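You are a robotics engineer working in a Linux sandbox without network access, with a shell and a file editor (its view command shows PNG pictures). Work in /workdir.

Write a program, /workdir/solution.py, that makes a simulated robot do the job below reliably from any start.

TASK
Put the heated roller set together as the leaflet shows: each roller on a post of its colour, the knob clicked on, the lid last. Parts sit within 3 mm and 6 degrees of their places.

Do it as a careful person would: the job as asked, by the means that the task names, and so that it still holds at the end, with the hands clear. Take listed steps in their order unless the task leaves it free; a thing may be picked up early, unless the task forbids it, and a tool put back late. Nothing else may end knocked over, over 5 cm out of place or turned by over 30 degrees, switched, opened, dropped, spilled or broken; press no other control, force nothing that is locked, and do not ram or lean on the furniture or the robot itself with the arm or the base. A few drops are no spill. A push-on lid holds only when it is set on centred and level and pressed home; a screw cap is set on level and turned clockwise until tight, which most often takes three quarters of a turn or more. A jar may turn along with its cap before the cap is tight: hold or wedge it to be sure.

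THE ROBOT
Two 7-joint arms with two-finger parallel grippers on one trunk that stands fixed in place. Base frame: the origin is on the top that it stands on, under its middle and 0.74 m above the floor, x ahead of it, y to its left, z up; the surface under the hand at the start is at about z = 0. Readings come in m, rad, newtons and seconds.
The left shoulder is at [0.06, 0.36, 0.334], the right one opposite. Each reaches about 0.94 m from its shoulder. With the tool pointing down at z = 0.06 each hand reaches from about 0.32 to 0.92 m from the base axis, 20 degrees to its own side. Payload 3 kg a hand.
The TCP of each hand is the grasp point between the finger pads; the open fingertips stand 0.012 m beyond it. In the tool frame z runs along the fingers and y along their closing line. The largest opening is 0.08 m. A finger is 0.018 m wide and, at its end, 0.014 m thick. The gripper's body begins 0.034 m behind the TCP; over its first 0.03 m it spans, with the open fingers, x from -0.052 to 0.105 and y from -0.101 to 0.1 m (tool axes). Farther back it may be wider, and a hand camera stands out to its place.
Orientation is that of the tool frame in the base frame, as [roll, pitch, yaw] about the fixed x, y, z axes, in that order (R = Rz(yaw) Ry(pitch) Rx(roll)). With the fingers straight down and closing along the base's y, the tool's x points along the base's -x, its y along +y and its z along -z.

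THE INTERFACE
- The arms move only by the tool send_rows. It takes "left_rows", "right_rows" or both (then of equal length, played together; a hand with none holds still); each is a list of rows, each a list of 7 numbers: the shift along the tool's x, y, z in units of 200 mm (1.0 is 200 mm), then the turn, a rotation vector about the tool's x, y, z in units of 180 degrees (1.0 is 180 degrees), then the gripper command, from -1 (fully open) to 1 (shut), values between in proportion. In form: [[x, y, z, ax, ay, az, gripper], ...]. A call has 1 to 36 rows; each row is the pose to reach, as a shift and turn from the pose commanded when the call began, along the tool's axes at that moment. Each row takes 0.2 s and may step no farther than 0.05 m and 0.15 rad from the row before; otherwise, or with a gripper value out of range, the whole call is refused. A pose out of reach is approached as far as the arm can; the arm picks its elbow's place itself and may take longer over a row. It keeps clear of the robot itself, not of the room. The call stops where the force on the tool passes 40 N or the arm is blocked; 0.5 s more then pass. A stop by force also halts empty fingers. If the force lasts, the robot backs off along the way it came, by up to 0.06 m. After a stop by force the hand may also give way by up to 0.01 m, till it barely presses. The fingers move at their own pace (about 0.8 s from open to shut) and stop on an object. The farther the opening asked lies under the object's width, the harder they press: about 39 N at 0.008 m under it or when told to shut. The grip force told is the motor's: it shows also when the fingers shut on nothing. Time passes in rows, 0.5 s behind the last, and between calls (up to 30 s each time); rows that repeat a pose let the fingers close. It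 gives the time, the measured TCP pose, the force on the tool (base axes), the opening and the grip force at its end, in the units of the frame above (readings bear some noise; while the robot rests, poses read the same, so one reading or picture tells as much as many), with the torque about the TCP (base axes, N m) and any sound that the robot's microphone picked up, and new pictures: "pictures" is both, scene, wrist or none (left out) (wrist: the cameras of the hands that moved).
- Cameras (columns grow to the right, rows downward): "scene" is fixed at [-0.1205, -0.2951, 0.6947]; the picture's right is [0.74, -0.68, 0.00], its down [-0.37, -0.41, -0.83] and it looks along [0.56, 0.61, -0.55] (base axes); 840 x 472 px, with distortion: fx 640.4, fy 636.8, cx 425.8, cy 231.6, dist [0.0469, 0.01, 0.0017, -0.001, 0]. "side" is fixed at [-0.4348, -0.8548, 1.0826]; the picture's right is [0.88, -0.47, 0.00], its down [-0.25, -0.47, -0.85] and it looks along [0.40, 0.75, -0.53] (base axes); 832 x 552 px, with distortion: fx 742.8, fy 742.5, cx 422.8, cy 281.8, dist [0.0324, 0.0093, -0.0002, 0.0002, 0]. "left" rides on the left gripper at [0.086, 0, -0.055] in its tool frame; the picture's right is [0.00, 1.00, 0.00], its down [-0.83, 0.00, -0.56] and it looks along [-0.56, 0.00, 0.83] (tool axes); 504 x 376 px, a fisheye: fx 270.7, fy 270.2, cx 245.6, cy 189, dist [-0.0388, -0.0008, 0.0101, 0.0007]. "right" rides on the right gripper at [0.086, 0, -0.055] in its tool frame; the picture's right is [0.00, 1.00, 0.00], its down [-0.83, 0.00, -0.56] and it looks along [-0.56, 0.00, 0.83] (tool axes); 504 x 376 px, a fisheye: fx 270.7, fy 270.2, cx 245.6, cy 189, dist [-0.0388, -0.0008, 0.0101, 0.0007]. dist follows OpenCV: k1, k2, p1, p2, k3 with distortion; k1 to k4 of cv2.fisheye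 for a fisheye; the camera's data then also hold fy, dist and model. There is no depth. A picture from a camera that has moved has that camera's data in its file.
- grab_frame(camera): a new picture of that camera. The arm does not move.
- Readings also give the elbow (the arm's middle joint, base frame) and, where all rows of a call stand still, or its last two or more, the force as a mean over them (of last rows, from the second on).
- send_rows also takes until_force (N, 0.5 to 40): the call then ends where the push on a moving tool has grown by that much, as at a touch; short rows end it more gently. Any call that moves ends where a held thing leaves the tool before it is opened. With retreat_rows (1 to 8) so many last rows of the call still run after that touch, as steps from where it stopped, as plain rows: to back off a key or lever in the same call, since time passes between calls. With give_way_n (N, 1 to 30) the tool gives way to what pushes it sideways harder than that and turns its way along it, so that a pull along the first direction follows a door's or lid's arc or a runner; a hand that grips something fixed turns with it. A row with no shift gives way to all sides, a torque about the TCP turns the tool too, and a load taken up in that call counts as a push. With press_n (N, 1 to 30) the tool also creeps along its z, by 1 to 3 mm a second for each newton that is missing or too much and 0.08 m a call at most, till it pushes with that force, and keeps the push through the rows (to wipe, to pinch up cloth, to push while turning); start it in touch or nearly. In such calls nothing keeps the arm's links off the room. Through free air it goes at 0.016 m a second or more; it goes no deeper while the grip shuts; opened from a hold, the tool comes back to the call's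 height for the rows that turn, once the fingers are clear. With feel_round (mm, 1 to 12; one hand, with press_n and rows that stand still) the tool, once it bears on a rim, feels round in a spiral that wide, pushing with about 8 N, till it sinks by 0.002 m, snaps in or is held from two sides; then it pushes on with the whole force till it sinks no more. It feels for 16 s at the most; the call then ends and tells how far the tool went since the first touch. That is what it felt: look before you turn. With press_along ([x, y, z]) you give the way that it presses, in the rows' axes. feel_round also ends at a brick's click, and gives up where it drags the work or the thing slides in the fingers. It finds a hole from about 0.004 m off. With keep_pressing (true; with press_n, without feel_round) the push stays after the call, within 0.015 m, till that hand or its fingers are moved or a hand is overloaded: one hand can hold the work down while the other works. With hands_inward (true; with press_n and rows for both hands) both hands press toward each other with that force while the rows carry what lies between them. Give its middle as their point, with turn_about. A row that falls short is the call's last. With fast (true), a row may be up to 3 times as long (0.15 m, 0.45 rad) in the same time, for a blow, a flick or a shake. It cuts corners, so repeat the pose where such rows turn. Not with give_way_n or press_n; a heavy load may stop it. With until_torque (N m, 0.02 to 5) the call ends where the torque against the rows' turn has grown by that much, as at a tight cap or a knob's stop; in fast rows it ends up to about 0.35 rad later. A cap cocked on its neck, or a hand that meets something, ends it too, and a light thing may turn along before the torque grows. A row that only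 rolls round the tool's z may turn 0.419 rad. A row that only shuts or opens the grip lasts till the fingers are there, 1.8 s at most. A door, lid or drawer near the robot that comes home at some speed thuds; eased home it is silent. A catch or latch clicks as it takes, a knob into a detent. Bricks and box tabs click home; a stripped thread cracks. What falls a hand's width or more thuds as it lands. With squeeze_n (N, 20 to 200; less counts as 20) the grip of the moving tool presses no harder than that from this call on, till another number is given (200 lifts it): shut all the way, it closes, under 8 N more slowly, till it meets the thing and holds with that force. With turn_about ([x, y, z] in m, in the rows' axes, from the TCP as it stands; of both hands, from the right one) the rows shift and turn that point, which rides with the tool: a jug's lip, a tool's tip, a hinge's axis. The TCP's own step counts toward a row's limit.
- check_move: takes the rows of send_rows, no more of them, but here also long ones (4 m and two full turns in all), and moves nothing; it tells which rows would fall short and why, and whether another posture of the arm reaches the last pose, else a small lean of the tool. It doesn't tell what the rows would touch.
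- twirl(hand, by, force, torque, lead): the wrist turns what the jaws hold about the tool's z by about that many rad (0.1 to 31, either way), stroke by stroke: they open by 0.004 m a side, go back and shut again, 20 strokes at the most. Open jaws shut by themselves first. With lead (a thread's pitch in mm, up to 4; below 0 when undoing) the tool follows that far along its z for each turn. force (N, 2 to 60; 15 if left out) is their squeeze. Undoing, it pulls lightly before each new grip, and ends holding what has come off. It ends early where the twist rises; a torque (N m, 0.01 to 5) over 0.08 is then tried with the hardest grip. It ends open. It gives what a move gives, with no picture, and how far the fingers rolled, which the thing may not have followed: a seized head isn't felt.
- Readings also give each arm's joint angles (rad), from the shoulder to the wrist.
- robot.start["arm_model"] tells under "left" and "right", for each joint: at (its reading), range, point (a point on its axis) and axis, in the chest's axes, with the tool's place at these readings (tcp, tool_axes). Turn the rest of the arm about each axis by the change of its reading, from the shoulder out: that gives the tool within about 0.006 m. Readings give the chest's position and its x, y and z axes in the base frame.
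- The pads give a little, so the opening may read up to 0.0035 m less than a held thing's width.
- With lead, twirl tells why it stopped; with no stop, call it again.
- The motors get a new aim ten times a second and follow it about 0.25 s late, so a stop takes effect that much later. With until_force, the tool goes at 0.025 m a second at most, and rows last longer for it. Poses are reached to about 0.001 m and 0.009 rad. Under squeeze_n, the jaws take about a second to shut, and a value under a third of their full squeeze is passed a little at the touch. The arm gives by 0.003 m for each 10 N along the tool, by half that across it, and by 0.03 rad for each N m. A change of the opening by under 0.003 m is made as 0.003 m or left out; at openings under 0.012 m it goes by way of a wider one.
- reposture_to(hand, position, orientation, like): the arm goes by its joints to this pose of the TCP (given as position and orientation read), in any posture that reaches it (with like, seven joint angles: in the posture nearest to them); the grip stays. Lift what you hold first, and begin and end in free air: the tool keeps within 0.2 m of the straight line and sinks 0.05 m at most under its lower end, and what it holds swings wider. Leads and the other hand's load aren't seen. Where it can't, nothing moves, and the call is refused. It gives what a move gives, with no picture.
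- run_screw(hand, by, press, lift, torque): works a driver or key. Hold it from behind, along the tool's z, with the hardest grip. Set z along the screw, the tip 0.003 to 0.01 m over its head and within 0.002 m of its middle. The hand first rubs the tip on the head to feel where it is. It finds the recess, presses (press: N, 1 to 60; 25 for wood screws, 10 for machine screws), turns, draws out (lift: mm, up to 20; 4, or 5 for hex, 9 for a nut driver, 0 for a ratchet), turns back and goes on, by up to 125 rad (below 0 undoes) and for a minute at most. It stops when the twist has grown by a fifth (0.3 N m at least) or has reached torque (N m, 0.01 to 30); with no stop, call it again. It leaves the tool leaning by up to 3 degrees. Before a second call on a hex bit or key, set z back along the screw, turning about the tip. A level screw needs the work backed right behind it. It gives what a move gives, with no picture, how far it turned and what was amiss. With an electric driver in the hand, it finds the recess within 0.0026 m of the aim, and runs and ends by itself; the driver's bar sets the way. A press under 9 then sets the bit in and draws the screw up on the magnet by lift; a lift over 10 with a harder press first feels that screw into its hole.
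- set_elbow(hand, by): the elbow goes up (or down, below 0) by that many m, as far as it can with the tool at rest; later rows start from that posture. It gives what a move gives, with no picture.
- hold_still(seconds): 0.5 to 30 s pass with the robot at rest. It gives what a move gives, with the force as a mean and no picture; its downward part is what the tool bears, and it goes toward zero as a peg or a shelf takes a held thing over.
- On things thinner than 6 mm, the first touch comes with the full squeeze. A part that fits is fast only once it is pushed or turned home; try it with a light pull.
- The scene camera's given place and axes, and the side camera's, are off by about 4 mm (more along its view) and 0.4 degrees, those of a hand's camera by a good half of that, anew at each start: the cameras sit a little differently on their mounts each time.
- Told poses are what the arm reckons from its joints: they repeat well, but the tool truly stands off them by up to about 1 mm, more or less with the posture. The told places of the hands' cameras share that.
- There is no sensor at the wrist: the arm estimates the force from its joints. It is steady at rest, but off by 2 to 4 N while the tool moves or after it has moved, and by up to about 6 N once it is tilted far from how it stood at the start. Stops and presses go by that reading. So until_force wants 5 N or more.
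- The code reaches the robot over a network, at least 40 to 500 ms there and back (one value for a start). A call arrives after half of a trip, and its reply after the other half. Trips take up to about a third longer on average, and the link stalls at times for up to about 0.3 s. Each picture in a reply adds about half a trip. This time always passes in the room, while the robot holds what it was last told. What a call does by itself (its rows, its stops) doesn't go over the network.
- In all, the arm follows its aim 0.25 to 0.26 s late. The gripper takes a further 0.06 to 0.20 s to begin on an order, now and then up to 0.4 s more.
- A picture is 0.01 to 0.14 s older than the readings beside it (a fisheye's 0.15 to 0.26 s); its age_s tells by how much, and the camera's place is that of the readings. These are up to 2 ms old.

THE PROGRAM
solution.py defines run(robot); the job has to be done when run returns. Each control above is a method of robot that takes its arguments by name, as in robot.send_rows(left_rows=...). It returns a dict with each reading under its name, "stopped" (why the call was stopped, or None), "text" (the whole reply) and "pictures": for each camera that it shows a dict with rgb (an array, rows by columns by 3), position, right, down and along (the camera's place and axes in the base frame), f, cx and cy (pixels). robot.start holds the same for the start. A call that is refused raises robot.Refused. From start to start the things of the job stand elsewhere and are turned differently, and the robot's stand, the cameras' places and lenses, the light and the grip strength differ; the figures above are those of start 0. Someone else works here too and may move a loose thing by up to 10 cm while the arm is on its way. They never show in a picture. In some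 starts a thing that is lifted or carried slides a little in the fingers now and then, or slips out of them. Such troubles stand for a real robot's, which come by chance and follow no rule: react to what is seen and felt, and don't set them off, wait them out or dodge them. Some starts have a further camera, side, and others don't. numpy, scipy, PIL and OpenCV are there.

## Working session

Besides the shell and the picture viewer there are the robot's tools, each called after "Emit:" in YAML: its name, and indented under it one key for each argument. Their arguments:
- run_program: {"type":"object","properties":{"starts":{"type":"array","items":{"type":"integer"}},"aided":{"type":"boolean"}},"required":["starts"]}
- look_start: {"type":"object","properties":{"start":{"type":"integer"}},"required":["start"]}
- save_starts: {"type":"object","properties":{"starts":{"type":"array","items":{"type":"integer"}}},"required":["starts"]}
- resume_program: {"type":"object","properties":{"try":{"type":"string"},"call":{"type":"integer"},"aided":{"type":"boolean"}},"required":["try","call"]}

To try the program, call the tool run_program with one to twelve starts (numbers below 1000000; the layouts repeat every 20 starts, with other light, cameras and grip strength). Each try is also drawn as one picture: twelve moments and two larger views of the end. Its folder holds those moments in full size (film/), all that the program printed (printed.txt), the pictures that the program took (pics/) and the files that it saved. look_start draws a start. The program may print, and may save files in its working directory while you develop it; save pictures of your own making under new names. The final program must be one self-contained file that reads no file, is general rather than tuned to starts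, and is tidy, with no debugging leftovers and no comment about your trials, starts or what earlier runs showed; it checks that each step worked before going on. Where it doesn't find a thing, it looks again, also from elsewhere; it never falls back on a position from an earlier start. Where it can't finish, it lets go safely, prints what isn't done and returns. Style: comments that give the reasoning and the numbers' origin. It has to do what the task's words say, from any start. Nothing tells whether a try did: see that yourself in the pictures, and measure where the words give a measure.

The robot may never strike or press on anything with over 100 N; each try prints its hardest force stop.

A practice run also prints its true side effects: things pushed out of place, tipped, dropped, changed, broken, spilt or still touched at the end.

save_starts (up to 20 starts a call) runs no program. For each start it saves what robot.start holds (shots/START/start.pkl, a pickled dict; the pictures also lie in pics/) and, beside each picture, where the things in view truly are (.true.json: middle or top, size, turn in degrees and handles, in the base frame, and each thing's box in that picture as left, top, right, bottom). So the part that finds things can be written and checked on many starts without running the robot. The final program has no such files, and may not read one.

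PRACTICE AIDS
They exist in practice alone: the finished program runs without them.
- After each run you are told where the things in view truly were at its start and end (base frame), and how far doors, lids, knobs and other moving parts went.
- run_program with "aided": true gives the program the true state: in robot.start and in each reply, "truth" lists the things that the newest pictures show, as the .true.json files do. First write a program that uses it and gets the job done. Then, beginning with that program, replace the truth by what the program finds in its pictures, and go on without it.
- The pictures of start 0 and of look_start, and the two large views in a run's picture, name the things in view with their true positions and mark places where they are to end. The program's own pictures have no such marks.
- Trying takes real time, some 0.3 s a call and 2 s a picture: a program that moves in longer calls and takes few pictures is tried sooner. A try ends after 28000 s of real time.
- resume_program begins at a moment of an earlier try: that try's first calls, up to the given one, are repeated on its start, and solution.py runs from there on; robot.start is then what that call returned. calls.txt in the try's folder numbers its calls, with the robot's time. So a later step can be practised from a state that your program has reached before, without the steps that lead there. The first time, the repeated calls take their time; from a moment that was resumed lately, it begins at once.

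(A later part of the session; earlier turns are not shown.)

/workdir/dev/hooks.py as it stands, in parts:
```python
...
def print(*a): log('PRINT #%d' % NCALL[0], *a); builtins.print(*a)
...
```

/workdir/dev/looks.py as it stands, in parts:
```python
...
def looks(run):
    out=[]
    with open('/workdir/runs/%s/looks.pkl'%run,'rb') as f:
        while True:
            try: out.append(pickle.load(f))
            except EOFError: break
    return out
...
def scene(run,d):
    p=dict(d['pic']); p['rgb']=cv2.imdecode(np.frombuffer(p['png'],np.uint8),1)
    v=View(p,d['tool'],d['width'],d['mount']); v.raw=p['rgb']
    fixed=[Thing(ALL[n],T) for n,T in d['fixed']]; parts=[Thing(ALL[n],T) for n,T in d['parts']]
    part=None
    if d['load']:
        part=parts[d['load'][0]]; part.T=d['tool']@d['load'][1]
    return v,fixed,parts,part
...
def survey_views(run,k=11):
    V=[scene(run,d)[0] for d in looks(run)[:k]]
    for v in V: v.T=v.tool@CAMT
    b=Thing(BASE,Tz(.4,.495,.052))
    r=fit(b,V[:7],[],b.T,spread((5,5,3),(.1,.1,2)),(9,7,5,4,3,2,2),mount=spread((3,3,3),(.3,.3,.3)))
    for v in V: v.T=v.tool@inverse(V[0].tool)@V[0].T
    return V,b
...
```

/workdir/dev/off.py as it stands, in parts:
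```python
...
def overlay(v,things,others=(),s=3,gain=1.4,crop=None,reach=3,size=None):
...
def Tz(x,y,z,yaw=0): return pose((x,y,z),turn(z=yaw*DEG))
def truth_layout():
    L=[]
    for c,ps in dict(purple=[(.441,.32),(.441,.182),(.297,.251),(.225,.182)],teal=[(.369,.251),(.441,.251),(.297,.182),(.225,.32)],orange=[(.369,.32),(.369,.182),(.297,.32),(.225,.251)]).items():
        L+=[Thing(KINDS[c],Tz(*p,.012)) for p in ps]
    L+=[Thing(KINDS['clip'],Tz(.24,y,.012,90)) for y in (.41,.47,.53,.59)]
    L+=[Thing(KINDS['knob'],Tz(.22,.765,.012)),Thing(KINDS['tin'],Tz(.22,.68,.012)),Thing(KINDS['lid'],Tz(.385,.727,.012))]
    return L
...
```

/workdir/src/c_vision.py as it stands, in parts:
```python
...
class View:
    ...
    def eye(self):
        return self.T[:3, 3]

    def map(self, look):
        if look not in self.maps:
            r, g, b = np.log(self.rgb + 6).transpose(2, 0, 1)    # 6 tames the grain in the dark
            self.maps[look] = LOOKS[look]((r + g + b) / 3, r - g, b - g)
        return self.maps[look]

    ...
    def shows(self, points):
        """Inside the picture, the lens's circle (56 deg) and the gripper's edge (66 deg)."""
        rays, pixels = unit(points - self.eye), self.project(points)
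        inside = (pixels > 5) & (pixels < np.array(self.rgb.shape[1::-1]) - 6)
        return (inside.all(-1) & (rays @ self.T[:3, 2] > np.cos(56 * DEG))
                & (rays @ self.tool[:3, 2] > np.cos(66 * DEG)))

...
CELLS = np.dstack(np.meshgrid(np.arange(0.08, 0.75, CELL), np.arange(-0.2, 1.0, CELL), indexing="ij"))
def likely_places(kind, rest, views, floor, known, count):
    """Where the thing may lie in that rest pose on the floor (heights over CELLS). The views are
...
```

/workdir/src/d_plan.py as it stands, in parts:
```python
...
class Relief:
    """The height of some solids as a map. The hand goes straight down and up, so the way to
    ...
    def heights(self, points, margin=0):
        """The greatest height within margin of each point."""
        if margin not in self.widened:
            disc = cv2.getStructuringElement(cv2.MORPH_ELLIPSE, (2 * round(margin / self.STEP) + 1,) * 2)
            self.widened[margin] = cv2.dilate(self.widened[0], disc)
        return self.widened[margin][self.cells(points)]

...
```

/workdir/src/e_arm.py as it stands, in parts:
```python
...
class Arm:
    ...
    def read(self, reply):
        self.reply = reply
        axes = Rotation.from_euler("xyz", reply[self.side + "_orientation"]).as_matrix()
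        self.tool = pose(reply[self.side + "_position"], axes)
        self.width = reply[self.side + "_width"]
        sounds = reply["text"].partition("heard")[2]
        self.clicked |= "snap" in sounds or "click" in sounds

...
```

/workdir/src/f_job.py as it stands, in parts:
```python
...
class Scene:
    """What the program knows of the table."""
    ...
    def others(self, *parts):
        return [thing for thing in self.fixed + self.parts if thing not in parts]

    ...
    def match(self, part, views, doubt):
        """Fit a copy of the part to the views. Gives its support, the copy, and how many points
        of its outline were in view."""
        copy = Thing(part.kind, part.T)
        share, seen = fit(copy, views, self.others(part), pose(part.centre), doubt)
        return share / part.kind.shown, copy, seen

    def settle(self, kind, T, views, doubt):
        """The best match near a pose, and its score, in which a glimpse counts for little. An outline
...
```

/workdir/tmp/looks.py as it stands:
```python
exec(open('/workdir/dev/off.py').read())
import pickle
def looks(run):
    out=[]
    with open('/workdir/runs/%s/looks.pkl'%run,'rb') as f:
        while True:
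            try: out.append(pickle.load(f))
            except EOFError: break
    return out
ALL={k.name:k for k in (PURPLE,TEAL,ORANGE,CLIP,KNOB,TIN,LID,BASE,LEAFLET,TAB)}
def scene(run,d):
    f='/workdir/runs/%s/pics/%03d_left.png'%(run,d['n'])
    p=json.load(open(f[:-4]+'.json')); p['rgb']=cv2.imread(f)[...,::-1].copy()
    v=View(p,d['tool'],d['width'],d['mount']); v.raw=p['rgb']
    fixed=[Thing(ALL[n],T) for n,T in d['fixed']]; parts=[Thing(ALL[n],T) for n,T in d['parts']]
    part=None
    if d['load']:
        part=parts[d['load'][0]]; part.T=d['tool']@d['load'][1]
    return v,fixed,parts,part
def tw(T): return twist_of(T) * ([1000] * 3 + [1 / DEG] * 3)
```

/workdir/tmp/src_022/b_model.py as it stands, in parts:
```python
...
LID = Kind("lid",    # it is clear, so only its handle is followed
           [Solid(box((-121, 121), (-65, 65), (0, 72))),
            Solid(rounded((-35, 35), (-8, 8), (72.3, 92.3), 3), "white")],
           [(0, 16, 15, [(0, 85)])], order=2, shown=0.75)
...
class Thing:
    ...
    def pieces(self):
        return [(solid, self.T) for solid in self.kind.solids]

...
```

```bash
cd /workdir; cat > tmp/t_lid.py <<'E'
exec(open('/workdir/dev/looks.py').read())
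run=sys.argv[1]
V,b=survey_views(run,16)
sc=Scene(b); sc.parts=[p for p in truth_layout() if p.kind is not LID]
lid=truth_layout()[-1]
ims=[]
for v in V:
    h=lid.centre+(0,0,.04)
    if v.shows(h[None])[0]:
        sup,c,seen=sc.match(lid,[v],SEEN); print('%.2f %d'%(sup,seen))
        ims.append(overlay(v,[c],sc.others(),s=3,crop=h,size=200,gain=1.5))
print('all',sc.match(lid,V[:11],SEEN)[::2],sc.match(lid,V,SEEN)[::2])
floor = Relief([sc.board.pieces[0], sc.base.pieces[0]]).heights(CELLS)
for n in (11,16):
  print(n)
  for T in likely_places(LID,np.eye(4),V[:n],floor,sc.others(),12):
    s,p=sc.settle(LID,T,V[:n],GUESSED); print((T[:3,3]*1000).round(),'%.2f'%s,(p.centre*1000).round())
fake=Thing(LID,Tz(.2013,-.0628,.0135,92))
for v in V:
    h=fake.centre+(0,0,.04)
    if v.shows(h[None])[0]: ims.append(overlay(v,[fake],sc.others(),s=3,crop=h,size=200,gain=1.5))
while len(ims)%4: ims.append(ims[0]*0)
cv2.imwrite('tmp/a.png',np.vstack([np.hstack(ims[k:k+4]) for k in range(0,len(ims),4)]))
E
python3 tmp/t_lid.py 027_start4011; for r in 1001 3008 3009; do grep -m1 -A20 PARTS runs/027_start$r/log.txt | grep -v roller; done
```

```text
0.58 32
0.72 46
1.12 63
0.70 53
1.08 68
all (np.float64(0.7426160337552742), 237) (np.float64(0.8114035087719298), 304)
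11
[293. -11.  12.] 0.44 [292. -21.  58.]
[ 266. -110.   12.] 0.44 [ 269. -106.   59.]
[140. -53.  12.] 0.41 [140. -70.  58.]
[137. -32.  12.] 0.35 [133. -32.  58.]
[269. -44.  12.] 0.41 [270. -43.  58.]
[161.  52.  12.] 0.25 [155.  50.  58.]
[197. -56.  12.] 0.57 [201. -63.  58.]
[ 158. -116.   12.] 0.44 [ 155. -120.   58.]
[629. 652.  12.] 0.00 [629. 652.  58.]
[536. 655.  12.] 0.38 [535. 657.  58.]
[278. -71.  12.] 0.40 [273. -54.  58.]
[233. -77.  12.] 0.33 [222. -77.  58.]
16
[ 266. -110.   12.] 0.46 [ 269. -106.   59.]
[140. -53.  12.] 0.41 [140. -70.  58.]
[137. -32.  12.] 0.35 [133. -32.  58.]
[626. 652.  12.] 0.00 [626. 652.  58.]
[581. 655.  12.] 0.17 [577. 660.  58.]
[539. 655.  12.] 0.35 [534. 656.  58.]
[197. -56.  12.] 0.57 [201. -63.  58.]
[ 158. -116.   12.] 0.44 [ 155. -120.   58.]
[332. -47.  12.] 0.20 [334. -49.  59.]
[290.  -8.  12.] 0.48 [294. -14.  58.]
[161.  49.  12.] 0.22 [153.  49.  58.]
[386. 733.  12.] 0.75 [385. 727.  58.]
PARTS False 45.8s 11
    part tin [219.2 680.3  25.5] tilt 0 yaw 2 0.88 254 loose
    part clip [240.  410.1  36.3] tilt 0 yaw -89 0.89 302 loose
    part clip [240.4 589.9  36. ] tilt 0 yaw -90 0.85 249 loose
    part clip [240.9 530.1  36.1] tilt 0 yaw 92 0.82 254 loose
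    part clip [240.3 470.   36.2] tilt 0 yaw 91 0.82 282 loose
    part knob [220.2 765.3  20.2] tilt 0 yaw -3 0.94 105 loose
  #36 t105 n13 [398.2 236.5 261. ] err [-0.1 -0.4  1. ] w80.0 F [-0.1 -0.9  0.5] q [ 0.8  2.6  0.3  1.2 -0.5]   
  REPOSTURE [0.209, -0.333, 0.162, 2.581, -0.01, 1.141, -0.253]
PARTS False 43.9s 11
    part tin [220.1 679.1  25.5] tilt 0 yaw 2 0.87 263 loose
    part clip [240.8 410.1  36.2] tilt 0 yaw 91 0.92 307 loose
    part clip [241.1 529.8  36. ] tilt 0 yaw 92 0.91 267 loose
    part clip [241.  469.8  36. ] tilt 0 yaw 92 0.88 280 loose
    part clip [240.8 589.6  35.9] tilt 0 yaw 91 0.88 254 loose
    part knob [220.6 764.7  20.4] tilt 0 yaw -7 0.92 126 loose
  #36 t100 n13 [397.5 237.  260.2] err [-0.8  0.1  0.2] w80.0 F [ 2.5 -0.4 -1.6] q [ 0.8  2.6  0.3  1.2 -0.5]   
  REPOSTURE [0.211, -0.332, 0.162, 2.578, -0.014, 1.143, -0.248]
PARTS False 112.4s 11
    part tin [219.  680.2  26. ] tilt 0 yaw 2 0.91 262 loose
    part clip [240.  410.4  36.6] tilt 0 yaw -89 0.90 302 loose
    part clip [240.3 590.3  36.4] tilt 0 yaw -90 0.84 260 loose
    part clip [240.4 530.3  36.5] tilt 0 yaw -89 0.84 272 loose
    part clip [240.3 470.3  36.1] tilt 4 yaw 92 0.93 286 loose
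    part knob [219.7 765.2  20.9] tilt 0 yaw -2 0.96 119 loose
  #35 t100 n24 [434.4 321.  223.3] err [ 0.4  0.3 -0.8] w80.1 F [-0.5 -1.2  0. ] q [0.3 2.7 0.3 0.9 1. ]   
  #36 t102 n6 [419.5 391.6 220.2] err [0.9 0.2 0.2] w80.1 F [ 0.2  0.1 -0.7] q [0.2 2.8 0.4 0.8 1.2]   
```

View /workdir/tmp/a.png

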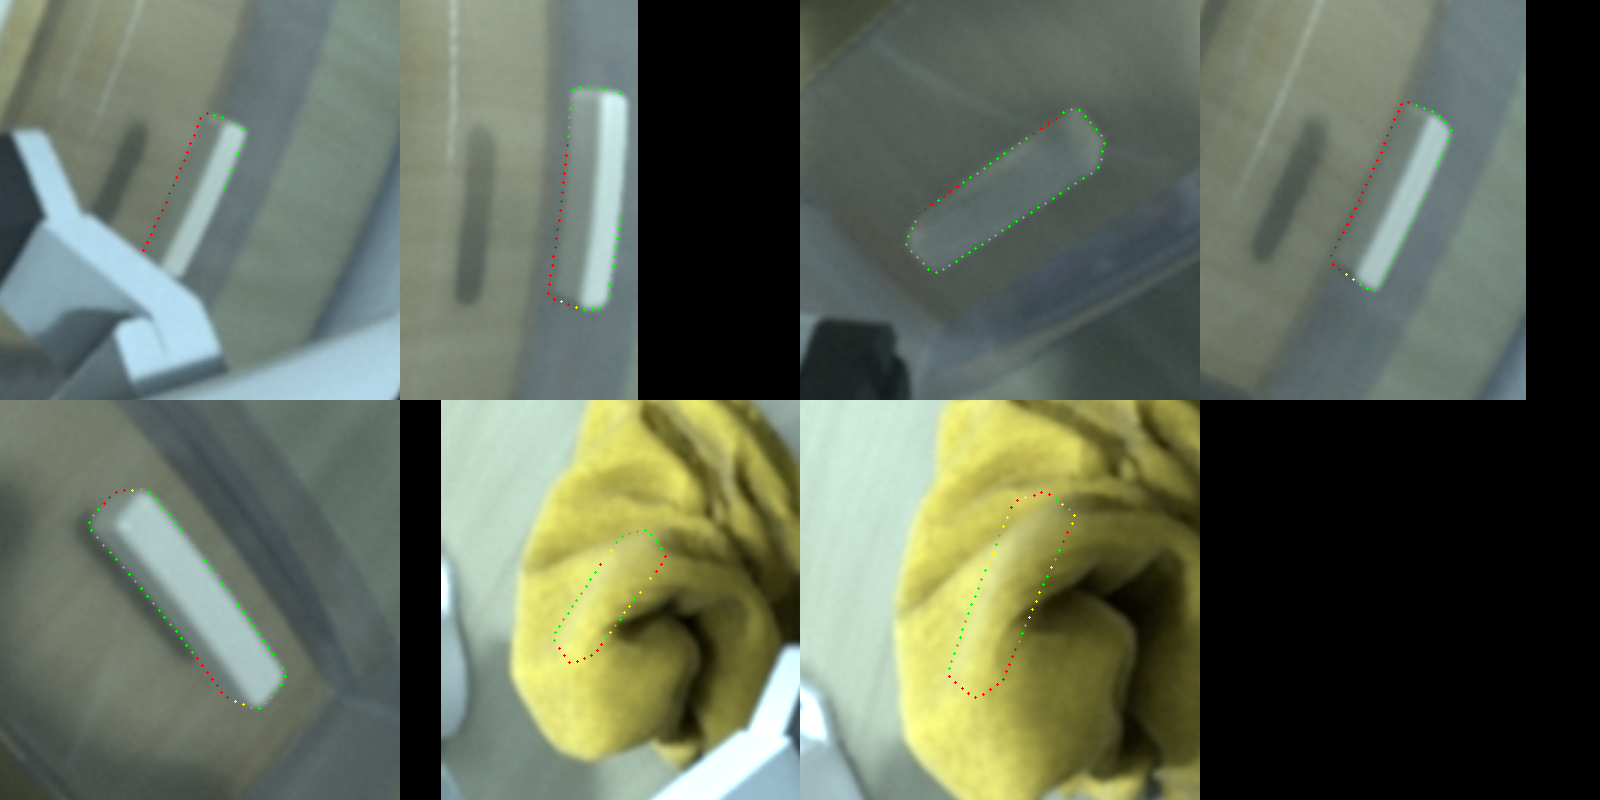

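```bash
cd /workdir; python3 dev/digest.py 027_start1004 027_start2006 027_start3009 027_start3010 | grep -v "^   #.*roller.*final" | cut -c1-190; for r in 1004 2006 3009 3010; do echo == $r; tac runs/027_start$r/log.txt | grep -m1 -B20 PARTS | tac | grep -v seated | grep -v "tilt 0 yaw .* loose" | grep -E "part |PARTS"; done
```

```text
== 027_start1004
DROP #45 purple roller at [441.4 182.  122. ] yaw -42 lean 0
PRINT #46 Setback: the part slipped out of the fingers
DROP #72 purple roller at [497.3 335.2 174.7] yaw 2 lean 0 : thud
PRINT #73 Setback: the part slipped out of the fingers
DROP #127 purple roller at [470.5 482.3 187. ] yaw 39 lean 0
PRINT #128 Setback: the part slipped out of the fingers
PARTS False 9.4s 4
PARTS False 14.4s 8
DROP #183 purple roller at [423.  375.5 173.9] yaw 34 lean 20
PRINT #184 Setback: the part slipped out of the fingers
MOVE-NONE #229
ROUGH flipped False
   #234 purple roller [397. 323. 31.] yaw 60 lean 10 -> [240. 48. 18.] yaw 60 lean 10 STAGE cost 0.0 w63 tcp [ | touches 1 purple:0.21/150
PRINT #247 Setback: the purple roller didn't stay as it was put
MOVE-NONE #283
PRINT #289 Setback: no purple roller can be gripped
MOVE-NONE #305
PRINT #312 Setback: no purple roller can be gripped
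MOVE-NONE #340
PRINT #346 Setback: no purple roller can be gripped
MOVE-NONE #391
PRINT #397 Setback: no purple roller can be gripped
MOVE-NONE #442
PRINT #448 Setback: no purple roller can be gripped
MOVE-NONE #493
PRINT #499 Setback: no purple roller can be gripped
MOVE-NONE #544
PRINT #550 Setback: no purple roller can be gripped
PRINT #557 Not done: purple roller, teal roller, teal roller, teal roller, teal roller, orange roller, orange roller, orange roller, orange roller, clip, clip, clip, clip
END calls 557 cpu 189 real 1416
== 027_start2006
   #241 clip [241. 590. 36.] yaw 90 lean 15 -> [470. 400. 76.] yaw -0 lean 15 final cost 5.0 w19 tcp [-2. 0. 5 | touches 1 clip:0.50/47
DROP #281 clip at [440.  399.6 160.4] yaw -0 lean 5
PRINT #282 Setback: the part slipped out of the fingers
DROP #323 clip at [418.5 272.5 159.5] yaw -12 lean 10 : thud
PRINT #324 Setback: the part slipped out of the fingers
MOVE-NONE #372
ROUGH flipped False
DROP #385 clip at [369.7 298.1  51.2] yaw 44 lean -0
PRINT #386 Setback: the part slipped out of the fingers
MOVE-NONE #404
ROUGH flipped False
MOVE-NONE #423
ROUGH flipped False
DROP #455 clip at [278.6  73.4  63.1] yaw -136 lean 57
PRINT #456 Setback: the part slipped out of the fingers
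MOVE-NONE #509
PRINT #515 Setback: no clip can be gripped
MOVE-NONE #531
PRINT #538 Setback: no clip can be gripped
MOVE-NONE #566
PRINT #572 Setback: no clip can be gripped
MOVE-NONE #617
PRINT #623 Setback: no clip can be gripped
MOVE-NONE #668
PRINT #674 Setback: no clip can be gripped
MOVE-NONE #719
PRINT #725 Setback: no clip can be gripped
MOVE-NONE #770
PRINT #776 Setback: no clip can be gripped
PRINT #783 Not done: clip, knob, tin, lid
END calls 783 cpu 256 real 1994
== 027_start3009
PARTS False 112.4s 11
PARTS False 15.9s 16
PRINT #103 Setback: the purple roller isn't where it was
PARTS False 6.1s 4
PARTS False 9.4s 8
   #293 clip [243. 589. 36.] yaw 87 lean 15 -> [469. 400. 77.] yaw -0 lean 15 final cost 5.0 w19 tcp [-2. 0. 5 | touches 1 by[-2.7, 1.1, -0.0, -0.0, -0.0, 2.7]
   #405 knob [220. 765. 21.] yaw -2 lean -10 -> [328. 575. 61.] yaw -0 lean -10 final cost 4.3 w26 tcp [-1. 0. | touches 1 knob:0.54/85
DROP #439 tin at [387.9 514.5 158.4] yaw -11 lean -4
PRINT #440 Setback: the part slipped out of the fingers
PARTS False 12.0s 4
DROP #479 tin at [363.7 532.9 158.8] yaw 100 lean 34
PRINT #480 Setback: the part slipped out of the fingers
PARTS False 14.6s 8
MOVE-NONE #527
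ROUGH flipped False
DROP #540 tin at [471.  379.9 155. ] yaw 15 lean -20
PRINT #541 Setback: the part slipped out of the fingers
MOVE-NONE #587
PRINT #593 Setback: no tin can be gripped
MOVE-NONE #638
PRINT #644 Setback: no tin can be gripped
MOVE-NONE #689
PRINT #695 Setback: no tin can be gripped
MOVE-NONE #740
PRINT #746 Setback: no tin can be gripped
PRINT #753 Not done: tin, lid
END calls 753 cpu 364 real 2013
== 027_start3010
STOPPED #173 stopped in row 5 (left hand): the held thing left the tool; the commanded pose is now the measured one [0.3678, 0.1814, 0.16] 0.0
PRINT #173 Setback: the part slipped out of the fingers
DROP #372 knob at [219.  765.7  85.7] yaw 2 lean -10
PRINT #373 Setback: the part slipped out of the fingers
DROP #400 knob at [217.8 767.4  85.8] yaw -0 lean -10
PRINT #401 Setback: the part slipped out of the fingers
DROP #441 knob at [217.1 769.9  85.5] yaw -26 lean -15
PRINT #442 Setback: the part slipped out of the fingers
DROP #505 knob at [321.9 592.9 119. ] yaw -30 lean -25
PRINT #506 Setback: the part slipped out of the fingers
PARTS False 35.7s 13
PRINT #553 Setback: a knob is missing
PARTS False 28.8s 13
PRINT #598 Setback: a knob is missing
PARTS False 29.3s 13
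PRINT #643 Setback: a knob is missing
PRINT #650 Not done: knob, tin, lid
END calls 650 cpu 234 real 1647
== 1004
PARTS True 3.7s 13
    part orange roller [359.2 319.3  43.8] tilt 1 yaw 12 1.04 452 loose
    part tin [219.6 680.   25.8] tilt 1 yaw 1 0.92 216 loose
    part clip [240.5 530.2  36.1] tilt 1 yaw 91 0.93 248 loose
    part purple roller [537.2 489.6  36.5] tilt 37 yaw 28 0.91 187 loose
== 2006
PARTS True 3.8s 13
    part clip [468.1 337.1  24.4] tilt 97 yaw 90 1.02 410 loose
== 3009
PARTS True 4.0s 13
    part tin [524.7 482.2  18.8] tilt 102 yaw 22 0.79 32 loose
== 3010
PARTS False 29.3s 13
```

```bash
cd /workdir; python3 dev/digest.py 027_start2005 027_start2007 | grep -v "^   #.*roller.*final" | cut -c1-190; grep -E "^MOVE" runs/027_start2005/log.txt | tail -n +13 | cut -c1-130 | awk 'NR<25 || NR%12==0'
```

```text
== 027_start2005
DROP #254 clip at [372.6 395.9 174.9] yaw 17 lean 30
PRINT #255 Setback: the part slipped out of the fingers
PARTS False 48.2s 4
PARTS False 71.6s 8
   #301 clip [252. -32. 23.] yaw -164 lean -0 -> [439. 399. 77.] yaw -0 lean -0 final cost 2.2 w19 tcp [ 0. 0. | touches 0 clip:0.54/92
PRINT #310 Setback: the fingers didn't close on the clip
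PARTS False 61.1s 8
MOVE-NONE #357
ROUGH flipped False
DROP #370 clip at [398.4 237.2 152.3] yaw 75 lean -30 : thud
PRINT #371 Setback: the part slipped out of the fingers
DROP #458 clip at [405.4  86.1 167.2] yaw -44 lean 55 : thud
PRINT #459 Setback: the part slipped out of the fingers
PARTS False 36.6s 4
MOVE-NONE #488
ROUGH flipped False
DROP #501 clip at [397.4 221.9  52.3] yaw 90 lean 1
PRINT #502 Setback: the part slipped out of the fingers
MOVE-NONE #532
ROUGH flipped False
MOVE-NONE #553
ROUGH flipped False
MOVE-NONE #573
ROUGH flipped False
MOVE-NONE #592
ROUGH flipped False
MOVE-NONE #611
ROUGH flipped False
MOVE-NONE #630
ROUGH flipped False
MOVE-NONE #649
ROUGH flipped False
MOVE-NONE #668
   #655 clip [412. 285. 25.] yaw 45 lean 0 -> [282. 76. 12.] yaw 45 lean 0 STAGE cost 0.0 w31 tcp [ 0. 9. 22.] | touches 1 clip:0.53/100
ROUGH flipped False
MOVE-NONE #687
ROUGH flipped False
MOVE-NONE #706
ROUGH flipped False
MOVE-NONE #725
ROUGH flipped False
MOVE-NONE #744
ROUGH flipped False
MOVE-NONE #763
ROUGH flipped False
MOVE-NONE #782
ROUGH flipped False
MOVE-NONE #801
ROUGH flipped False
MOVE-NONE #820
ROUGH flipped False
MOVE-NONE #839
ROUGH flipped False
MOVE-NONE #858
ROUGH flipped False
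MOVE-NONE #877
ROUGH flipped False
MOVE-NONE #896
ROUGH flipped False
MOVE-NONE #915
ROUGH flipped False
MOVE-NONE #934
ROUGH flipped False
MOVE-NONE #953
ROUGH flipped False
MOVE-NONE #972
ROUGH flipped False
MOVE-NONE #991
ROUGH flipped False
MOVE-NONE #1010
ROUGH flipped False
MOVE-NONE #1029
ROUGH flipped False
MOVE-NONE #1048
ROUGH flipped False
MOVE-NONE #1067
ROUGH flipped False
MOVE-NONE #1086
ROUGH flipped False
MOVE-NONE #1105
ROUGH flipped False
MOVE-NONE #1124
ROUGH flipped False
MOVE-NONE #1143
   #1130 clip [282. 76. 11.] yaw 43 lean 0 -> [412. 285. 22.] yaw 41 lean 1 STAGE cost 0.0 w29 tcp [ 1. 9. 17. | touches 1 by[-7.6, -5.9, 0.9, 0.0, -0.0, -2.4]
ROUGH flipped False
PRINT #1156 Setback: the fingers didn't close on the clip
MOVE-NONE #1173
ROUGH flipped False
MOVE-NONE #1227
ROUGH flipped False
MOVE-NONE #1245
ROUGH flipped False
MOVE-NONE #1264
ROUGH flipped False
MOVE-NONE #1283
ROUGH flipped False
MOVE-NONE #1302
ROUGH flipped False
MOVE-NONE #1321
ROUGH flipped False
MOVE-NONE #1340
ROUGH flipped False
MOVE-NONE #1359
ROUGH flipped False
MOVE-NONE #1378
ROUGH flipped False
MOVE-NONE #1397
ROUGH flipped False
MOVE-NONE #1416
ROUGH flipped False
MOVE-NONE #1435
ROUGH flipped False
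MOVE-NONE #1454
ROUGH flipped False
MOVE-NONE #1473
ROUGH flipped False
MOVE-NONE #1492
ROUGH flipped False
MOVE-NONE #1511
ROUGH flipped False
MOVE-NONE #1530
ROUGH flipped False
MOVE-NONE #1549
ROUGH flipped False
MOVE-NONE #1568
ROUGH flipped False
MOVE-NONE #1587
ROUGH flipped False
MOVE-NONE #1606
ROUGH flipped False
MOVE-NONE #1625
ROUGH flipped False
MOVE-NONE #1644
ROUGH flipped False
MOVE-NONE #1663
ROUGH flipped False
MOVE-NONE #1682
ROUGH flipped False
MOVE-NONE #1701
ROUGH flipped False
MOVE-NONE #1720
ROUGH flipped False
MOVE-NONE #1739
ROUGH flipped False
MOVE-NONE #1758
ROUGH flipped False
MOVE-NONE #1777
ROUGH flipped False
MOVE-NONE #1796
ROUGH flipped False
MOVE-NONE #1815
   #1802 clip [282. 76. 12.] yaw -120 lean 0 -> [398. 237. 24.] yaw -119 lean 0 STAGE cost 0.0 w26 tcp [-0. 9. | touches 1 by[-1.3, -5.0, 0.7, -0.0, 0.0, 0.5]
ROUGH flipped False
MOVE-NONE #1834
   #1821 clip [398. 237. 24.] yaw -119 lean 0 -> [282. 76. 9.] yaw -118 lean 1 STAGE cost 0.0 w26 tcp [-0. 10. | touches 1 clip:0.54/37 by[-1.4, -4.8, 0.6, -0.0, 0.0, 0.3] by[-0.8, -2.9, 1.1
ROUGH flipped False
PRINT #1850 Setback: the clip can't stand there
MOVE-NONE #1874
ROUGH flipped False
MOVE-NONE #1893
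   #1880 clip [286. 82. 9.] yaw -117 lean 1 -> [412. 285. 18.] yaw -115 lean 3 STAGE cost 0.0 w27 tcp [-1. 10. | touches 1 by[-3.9, -8.2, 1.1, -0.0, 0.0, -2.1]
ROUGH flipped False
PRINT #1902 Setback: the clip isn't where it was
MOVE-NONE #1919
ROUGH flipped False
MOVE-NONE #1938
ROUGH flipped False
MOVE-NONE #1958
ROUGH flipped False
MOVE-NONE #1980
ROUGH flipped False
MOVE-NONE #2000
ROUGH flipped False
MOVE-NONE #2019
ROUGH flipped False
MOVE-NONE #2039
ROUGH flipped False
MOVE-NONE #2061
ROUGH flipped False
MOVE-NONE #2081
ROUGH flipped False
MOVE-NONE #2100
ROUGH flipped False
MOVE-NONE #2120
ROUGH flipped False
MOVE-NONE #2142
ROUGH flipped False
MOVE-NONE #2162
ROUGH flipped False
MOVE-NONE #2181
ROUGH flipped False
MOVE-NONE #2201
ROUGH flipped False
MOVE-NONE #2223
ROUGH flipped False
MOVE-NONE #2243
ROUGH flipped False
MOVE-NONE #2262
ROUGH flipped False
MOVE-NONE #2282
ROUGH flipped False
MOVE-NONE #2304
ROUGH flipped False
MOVE-NONE #2324
ROUGH flipped False
MOVE-NONE #2343
ROUGH flipped False
MOVE-NONE #2363
ROUGH flipped False
PRINT #2390 Not done: clip, knob, tin, lid
END calls 2390 cpu 1431 real 6393
== 027_start2007
DROP #253 clip at [239.8 531.9 116.2] yaw 90 lean 30
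PRINT #254 Setback: the part slipped out of the fingers
DROP #296 clip at [438.2 382.6 163.8] yaw 0 lean -0
PRINT #297 Setback: the part slipped out of the fingers
DROP #323 clip at [378.5 278.2 129.8] yaw -12 lean 40
PRINT #324 Setback: the part slipped out of the fingers
   #353 clip [372. 298. 36.] yaw 4 lean 5 -> [439. 400. 76.] yaw -0 lean 5 final cost 1.8 w19 tcp [ 1. 0. 50.] | touches 0 clip:0.00/90
PRINT #357 Setback: the clip isn't where it was
DROP #412 clip at [329.9 343.7 133.2] yaw 26 lean 55
PRINT #413 Setback: the part slipped out of the fingers
MOVE-NONE #459
ROUGH flipped False
   #464 clip [445. 267. 25.] yaw -225 lean 0 -> [378. 191. 25.] yaw -225 lean 0 STAGE cost 0.0 w51 tcp [ 0. 9. | touches 1 clip:0.48/104 by[-2.8, -0.1, -0.0, 0.0, 0.0, 6.6]
   #478 clip [378. 191. 25.] yaw -84 lean 62 -> [343. -2. 24.] yaw -7 lean -35 STAGE cost 26.7 w26 tcp [ 0. 12 | touches 1 by[-0.2, -5.6, -0.0, 0.0, -0.0, 4.6]
MOVE-NONE #517
ROUGH flipped False
   #587 clip [276. 319. 26.] yaw 15 lean 15 -> [378. 191. 26.] yaw 15 lean 15 STAGE cost 0.0 w43 tcp [-9. -0.  | touches 1 clip:0.22/116
PRINT #600 Setback: the clip didn't stay as it was put
MOVE-NONE #617
ROUGH flipped False
MOVE-NONE #636
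ROUGH flipped False
MOVE-NONE #656
ROUGH flipped False
MOVE-NONE #675
ROUGH flipped False
MOVE-NONE #694
ROUGH flipped False
MOVE-NONE #713
ROUGH flipped False
MOVE-NONE #732
ROUGH flipped False
MOVE-NONE #751
ROUGH flipped False
MOVE-NONE #770
ROUGH flipped False
MOVE-NONE #789
ROUGH flipped False
MOVE-NONE #808
ROUGH flipped False
MOVE-NONE #827
ROUGH flipped False
MOVE-NONE #846
ROUGH flipped False
MOVE-NONE #865
ROUGH flipped False
MOVE-NONE #884
ROUGH flipped False
MOVE-NONE #903
ROUGH flipped False
MOVE-NONE #922
ROUGH flipped False
MOVE-NONE #941
ROUGH flipped False
MOVE-NONE #960
ROUGH flipped False
MOVE-NONE #979
ROUGH flipped False
MOVE-NONE #998
ROUGH flipped False
MOVE-NONE #1017
ROUGH flipped False
MOVE-NONE #1036
ROUGH flipped False
MOVE-NONE #1055
ROUGH flipped False
PRINT #1071 Setback: the clip can't stand there
PRINT #1076 Setback: the clip can't stand there
MOVE-NONE #1109
ROUGH flipped False
   #1114 clip [283. 79. 22.] yaw 60 lean -0 -> [412. 285. 25.] yaw 60 lean -0 STAGE cost 0.0 w30 tcp [ 0. 9. 2 | touches 1 clip:0.54/87
PRINT #1124 Setback: the clip can't stand there
MOVE-NONE #1178
ROUGH flipped False
   #1183 clip [378. 193. 26.] yaw 0 lean -0 -> [419. 335. 27.] yaw 90 lean -10 STAGE cost 0.0 w28 tcp [-9. -0. | touches 1 by[0.2, 3.3, 0.0, -0.0, 0.0, -0.6]
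   #1196 clip [419. 335. 27.] yaw -83 lean 40 -> [432. 90. 13.] yaw -36 lean 30 STAGE cost 36.9 w19 tcp [-7. 0 | touches 1 by[0.3, 4.7, -0.0, -0.0, 0.0, -0.2] by[4.9, -2.8, -0.0, -0.0, 0.0, 
   #1214 clip [432. 90. 13.] yaw -36 lean 50 -> [343. -2. 24.] yaw -97 lean -40 STAGE cost 18.6 w19 tcp [-5. 0 | touches 1 by[4.1, -2.7, -0.0, 0.0, -0.0, 6.0] by[5.1, -3.4, -0.1, 0.0, 0.0, -
   #1229 clip [343. -2. 24.] yaw -97 lean 0 -> [409. 400. 76.] yaw -0 lean -0 final cost 1.6 w19 tcp [ 0. 0. 5 | touches 0 clip:0.40/97
PRINT #1234 Setback: a clip isn't where it was
MOVE-NONE #1268
ROUGH flipped False
MOVE-NONE #1287
   #1273 clip [284. 82. 22.] yaw -120 lean 0 -> [419. 335. 29.] yaw 90 lean -10 STAGE cost 0.0 w27 tcp [ 0. 9. | touches 1 by[-0.5, 3.7, -0.0, -0.0, 0.0, 0.7]
ROUGH flipped False
MOVE-NONE #1309
   #1295 clip [419. 335. 29.] yaw 90 lean -15 -> [343. -2. 16.] yaw -210 lean -15 STAGE cost 0.0 w27 tcp [ 0.  | touches 1 by[0.1, 3.6, -0.0, -0.0, 0.0, -0.8]
ROUGH flipped False
MOVE-NONE #1331
   #1316 clip [343. -2. 16.] yaw -210 lean 0 -> [419. 335. 32.] yaw 90 lean -10 STAGE cost 0.0 w27 tcp [ 0. 10 | touches 1 clip:0.58/103
ROUGH flipped False
MOVE-NONE #1353
   #1339 clip [419. 335. 32.] yaw 90 lean -15 -> [343. -2. 19.] yaw -210 lean -15 STAGE cost 0.0 w27 tcp [ 0.  | touches 1 clip:0.53/106
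ROUGH flipped False
STOPPED #1369 stopped in row 24 (left hand): the held thing left the tool; the commanded pose is now the measured one [0.4195, 0.1644, 0.0835] 0.0
PRINT #1369 Setback: the part slipped out of the fingers
PRINT #1434 STAGE DONE, drops 4
END calls 1434 cpu 532 real 3207
MOVE #229 clip [240. 590.  36.] yaw 89 lean 15 -> [469. 399.  77.] yaw -0 lean 15 final cost 5.0 w19 tcp [-2.  0. 50.] 1.6s
MOVE #245 clip [241. 530.  36.] yaw 92 lean 30 -> [398. 237.  37.] yaw -20 lean 30 STAGE cost 13.5 w19 tcp [ 2.  0. 45.] 5.7s
MOVE #301 clip [252. -32.  23.] yaw -164 lean -0 -> [439. 399.  77.] yaw -0 lean -0 final cost 2.2 w19 tcp [ 0.  0. 50.] 1.5s
MOVE-NONE #357
MOVE #362 clip [377. 420.  70.] yaw 75 lean -30 -> [398. 237.  27.] yaw 75 lean -30 STAGE cost 0.0 w49 tcp [-1.  9. 23.] 1.1s
MOVE #417 clip [240. 470.  36.] yaw 91 lean 40 -> [398. 237.  37.] yaw -20 lean 40 STAGE cost 17.4 w19 tcp [ 3.  0. 45.] 8.3s
MOVE #431 clip [398. 237.  37.] yaw -20 lean 5 -> [439. 399.  77.] yaw -0 lean 5 final cost 1.1 w19 tcp [ 0.  0. 46.] 1.3s
MOVE #448 clip [240. 411.  36.] yaw 91 lean 55 -> [391.  40.  23.] yaw -44 lean 55 STAGE cost 27.7 w19 tcp [-7.  0. 47.] 6.4s
MOVE-NONE #488
MOVE #493 clip [374. 113.  12.] yaw 90 lean -0 -> [398. 237.  26.] yaw 90 lean -0 STAGE cost 0.0 w55 tcp [ 0.  9. 22.] 1.1s
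MOVE-NONE #532
MOVE #539 clip [582. 130.  12.] yaw 105 lean -0 -> [282.  76.  12.] yaw -195 lean -0 STAGE cost 0.0 w31 tcp [ 0.  9. 22.] 1.1s
MOVE-NONE #553
MOVE #560 clip [282.  76.  12.] yaw -15 lean 0 -> [412. 285.  26.] yaw 45 lean 0 STAGE cost 0.0 w31 tcp [ 0.  9. 22.] 1.1s
MOVE-NONE #573
MOVE #579 clip [412. 285.  26.] yaw 45 lean 0 -> [282.  76.  12.] yaw 45 lean 0 STAGE cost 0.0 w31 tcp [ 0.  9. 22.] 1.1s
MOVE-NONE #592
MOVE #598 clip [282.  76.  12.] yaw 45 lean 0 -> [412. 285.  26.] yaw 45 lean 0 STAGE cost 0.0 w31 tcp [ 0.  9. 22.] 1.0s
MOVE-NONE #611
MOVE #617 clip [412. 285.  26.] yaw 45 lean 0 -> [282.  76.  12.] yaw 45 lean 0 STAGE cost 0.0 w31 tcp [ 0.  9. 22.] 1.0s
MOVE-NONE #630
MOVE #636 clip [282.  76.  12.] yaw 45 lean 0 -> [412. 285.  26.] yaw 45 lean 0 STAGE cost 0.0 w31 tcp [ 0.  9. 22.] 1.1s
MOVE-NONE #649
MOVE #655 clip [412. 285.  25.] yaw 45 lean 0 -> [282.  76.  12.] yaw 45 lean 0 STAGE cost 0.0 w31 tcp [ 0.  9. 22.] 1.2s
MOVE #769 clip [412. 285.  25.] yaw 45 lean 0 -> [282.  76.  12.] yaw 45 lean 0 STAGE cost 0.0 w31 tcp [ 0.  9. 22.] 1.1s
MOVE #883 clip [412. 285.  25.] yaw 45 lean 0 -> [282.  76.  12.] yaw 45 lean 0 STAGE cost 0.0 w31 tcp [ 0.  9. 22.] 1.0s
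MOVE #997 clip [412. 285.  25.] yaw 45 lean 0 -> [282.  76.  12.] yaw 45 lean 0 STAGE cost 0.0 w31 tcp [ 0.  9. 22.] 1.1s
MOVE #1111 clip [412. 285.  25.] yaw 44 lean 0 -> [282.  76.  11.] yaw 43 lean 0 STAGE cost 0.0 w30 tcp [ 0.  9. 20.] 1.2s
MOVE #1251 clip [378. 191.  26.] yaw -120 lean 0 -> [282.  76.  12.] yaw -120 lean 0 STAGE cost 0.0 w26 tcp [-0.  9. 22.] 1.2s
MOVE #1365 clip [398. 237.  25.] yaw -120 lean 0 -> [282.  76.  12.] yaw -120 lean 0 STAGE cost 0.0 w26 tcp [-0.  9. 22.] 1.1s
MOVE #1479 clip [398. 237.  25.] yaw -120 lean 0 -> [282.  76.  12.] yaw -120 lean 0 STAGE cost 0.0 w26 tcp [-0.  9. 22.] 1.2s
MOVE #1593 clip [398. 237.  25.] yaw -120 lean 0 -> [282.  76.  12.] yaw -120 lean 0 STAGE cost 0.0 w26 tcp [-0.  9. 22.] 1.1s
MOVE #1707 clip [398. 237.  25.] yaw -120 lean 0 -> [282.  76.  12.] yaw -120 lean 0 STAGE cost 0.0 w26 tcp [-0.  9. 22.] 1.2s
MOVE #1821 clip [398. 237.  24.] yaw -119 lean 0 -> [282.  76.   9.] yaw -118 lean 1 STAGE cost 0.0 w26 tcp [-0. 10. 19.] 1.2s
MOVE #1965 clip [412. 285.  25.] yaw 120 lean 0 -> [282.  76.  12.] yaw -210 lean 0 STAGE cost 0.0 w26 tcp [-0.  9. 22.] 1.1s
MOVE #2087 clip [412. 285.  25.] yaw 60 lean 0 -> [282.  76.  12.] yaw 60 lean 0 STAGE cost 0.0 w26 tcp [-0.  9. 22.] 1.2s
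MOVE #2208 clip [412. 285.  25.] yaw 120 lean -0 -> [282.  76.  12.] yaw -210 lean -0 STAGE cost 0.0 w26 tcp [-0.  9. 22.] 1.2s
MOVE #2330 clip [412. 285.  25.] yaw 60 lean -0 -> [282.  76.  12.] yaw 60 lean -0 STAGE cost 0.0 w26 tcp [-0.  9. 22.] 1.2s
```

```bash
cd /workdir; ls runs/027_start3010/film | head -20; python3 - <<'E'
import cv2,glob,numpy as np
ims=[]
for r in (1004,3009,3010,2006):
    f=sorted(glob.glob('runs/027_start%d/film/*'%r)); im=cv2.imread([x for x in f if x.endswith(('png','jpg'))][11]); print(r,len(f),im.shape)
    ims.append(cv2.resize(im,(960,540),interpolation=cv2.INTER_CUBIC))
cv2.imwrite('tmp/a.png',np.vstack([np.hstack(ims[:2]),np.hstack(ims[2:])]))
E
```

```text
00_0s.png
01_42s.png
02_101s.png
03_159s.png
04_227s.png
05_324s.png
06_445s.png
07_612s.png
08_837s.png
09_982s.png
10_1161s.png
11_1330s.png
1004 12 (400, 640, 3)
3009 12 (400, 640, 3)
3010 12 (400, 640, 3)
2006 12 (400, 640, 3)
```

View /workdir/tmp/a.png

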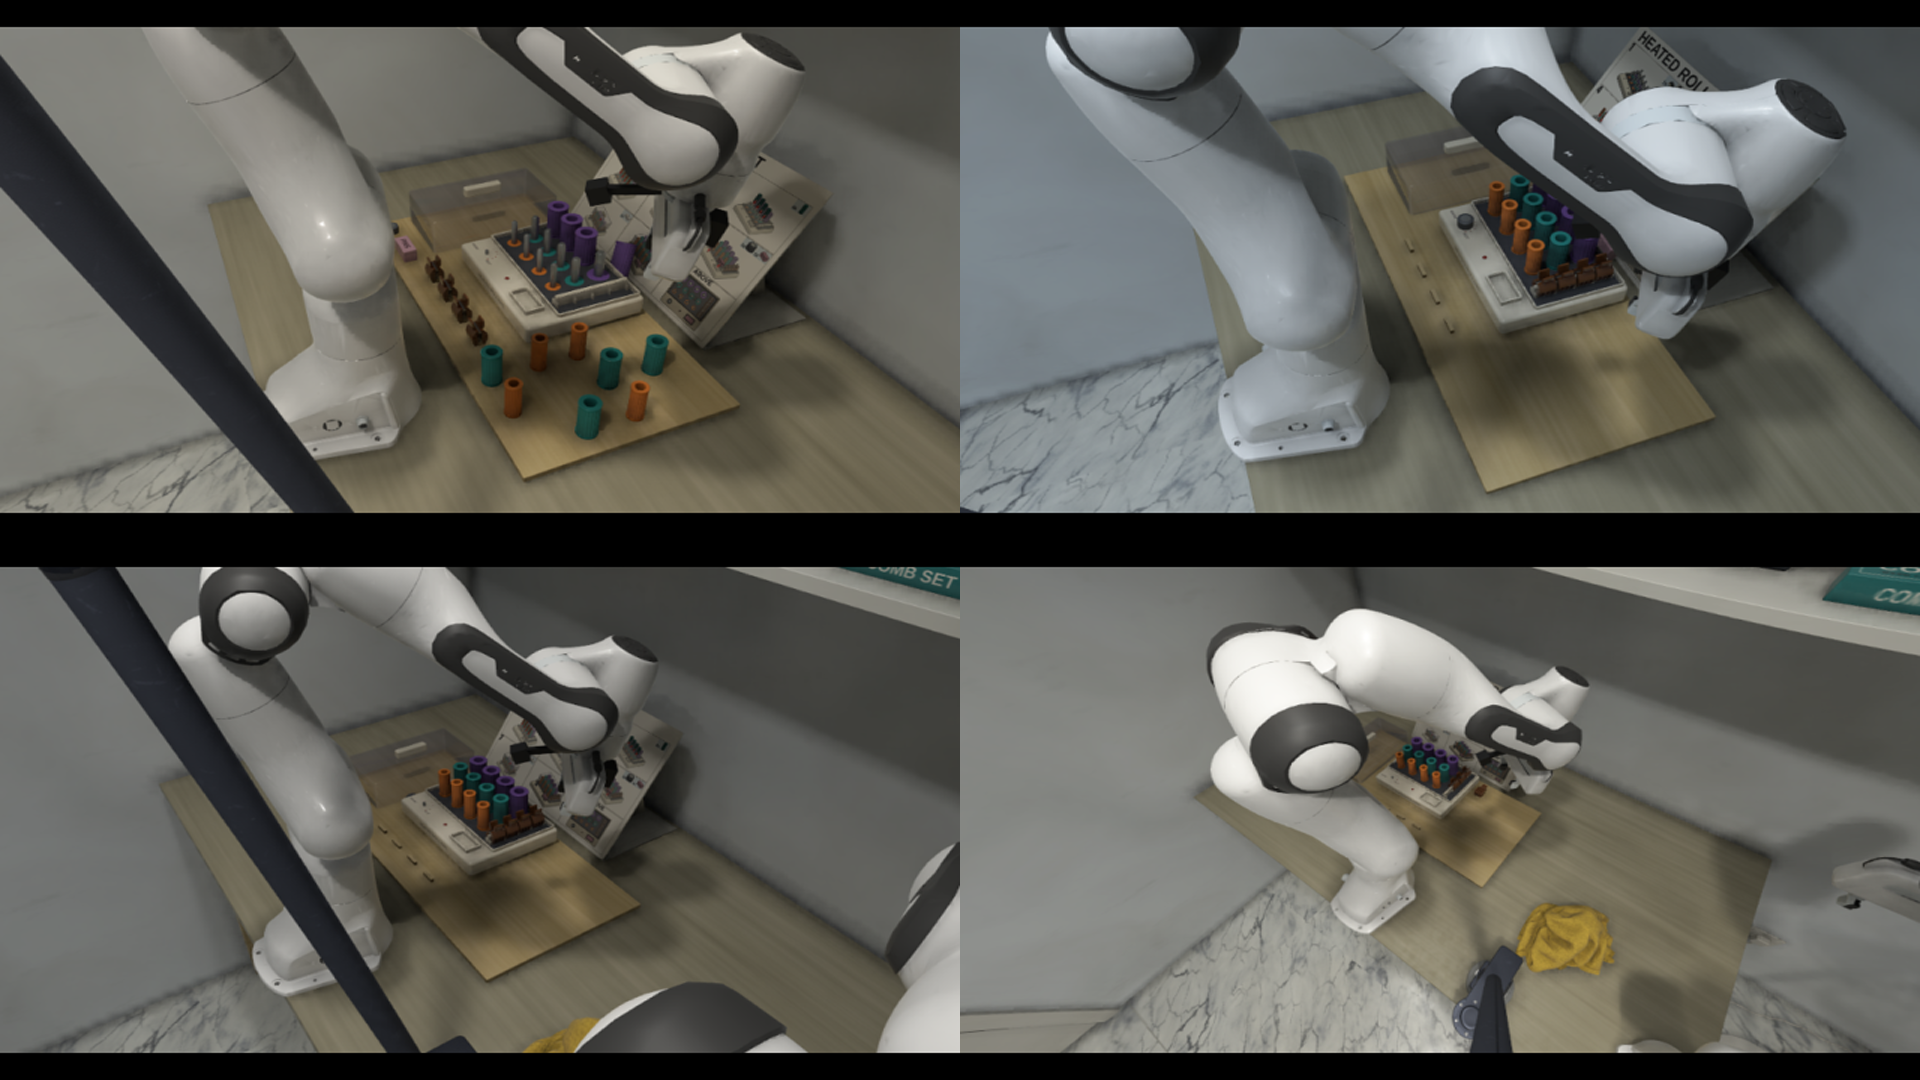

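```bash
cd /workdir; cat > tmp/v3.py <<'E'
exec(open('/workdir/dev/looks.py').read())
run=sys.argv[1]; a,b=map(int,sys.argv[2:4])
ims=[]
for d in looks(run):
    if a<=d['n']<=b:
        v,fixed,parts,held=scene(run,d)
        im=np.clip(v.raw[...,::-1]*1.35,0,255).astype(np.uint8).copy()
        cv2.putText(im,'%d %s'%(d['n'],d['stage']),(4,16),0,.55,(255,255,255),1); ims.append(im)
while len(ims)%4: ims.append(ims[0]*0)
cv2.imwrite('tmp/a.png',np.vstack([np.hstack(ims[k:k+4]) for k in range(0,len(ims),4)]))
E
python3 tmp/v3.py 027_start3010 506 548
```

```text
(no output)
```

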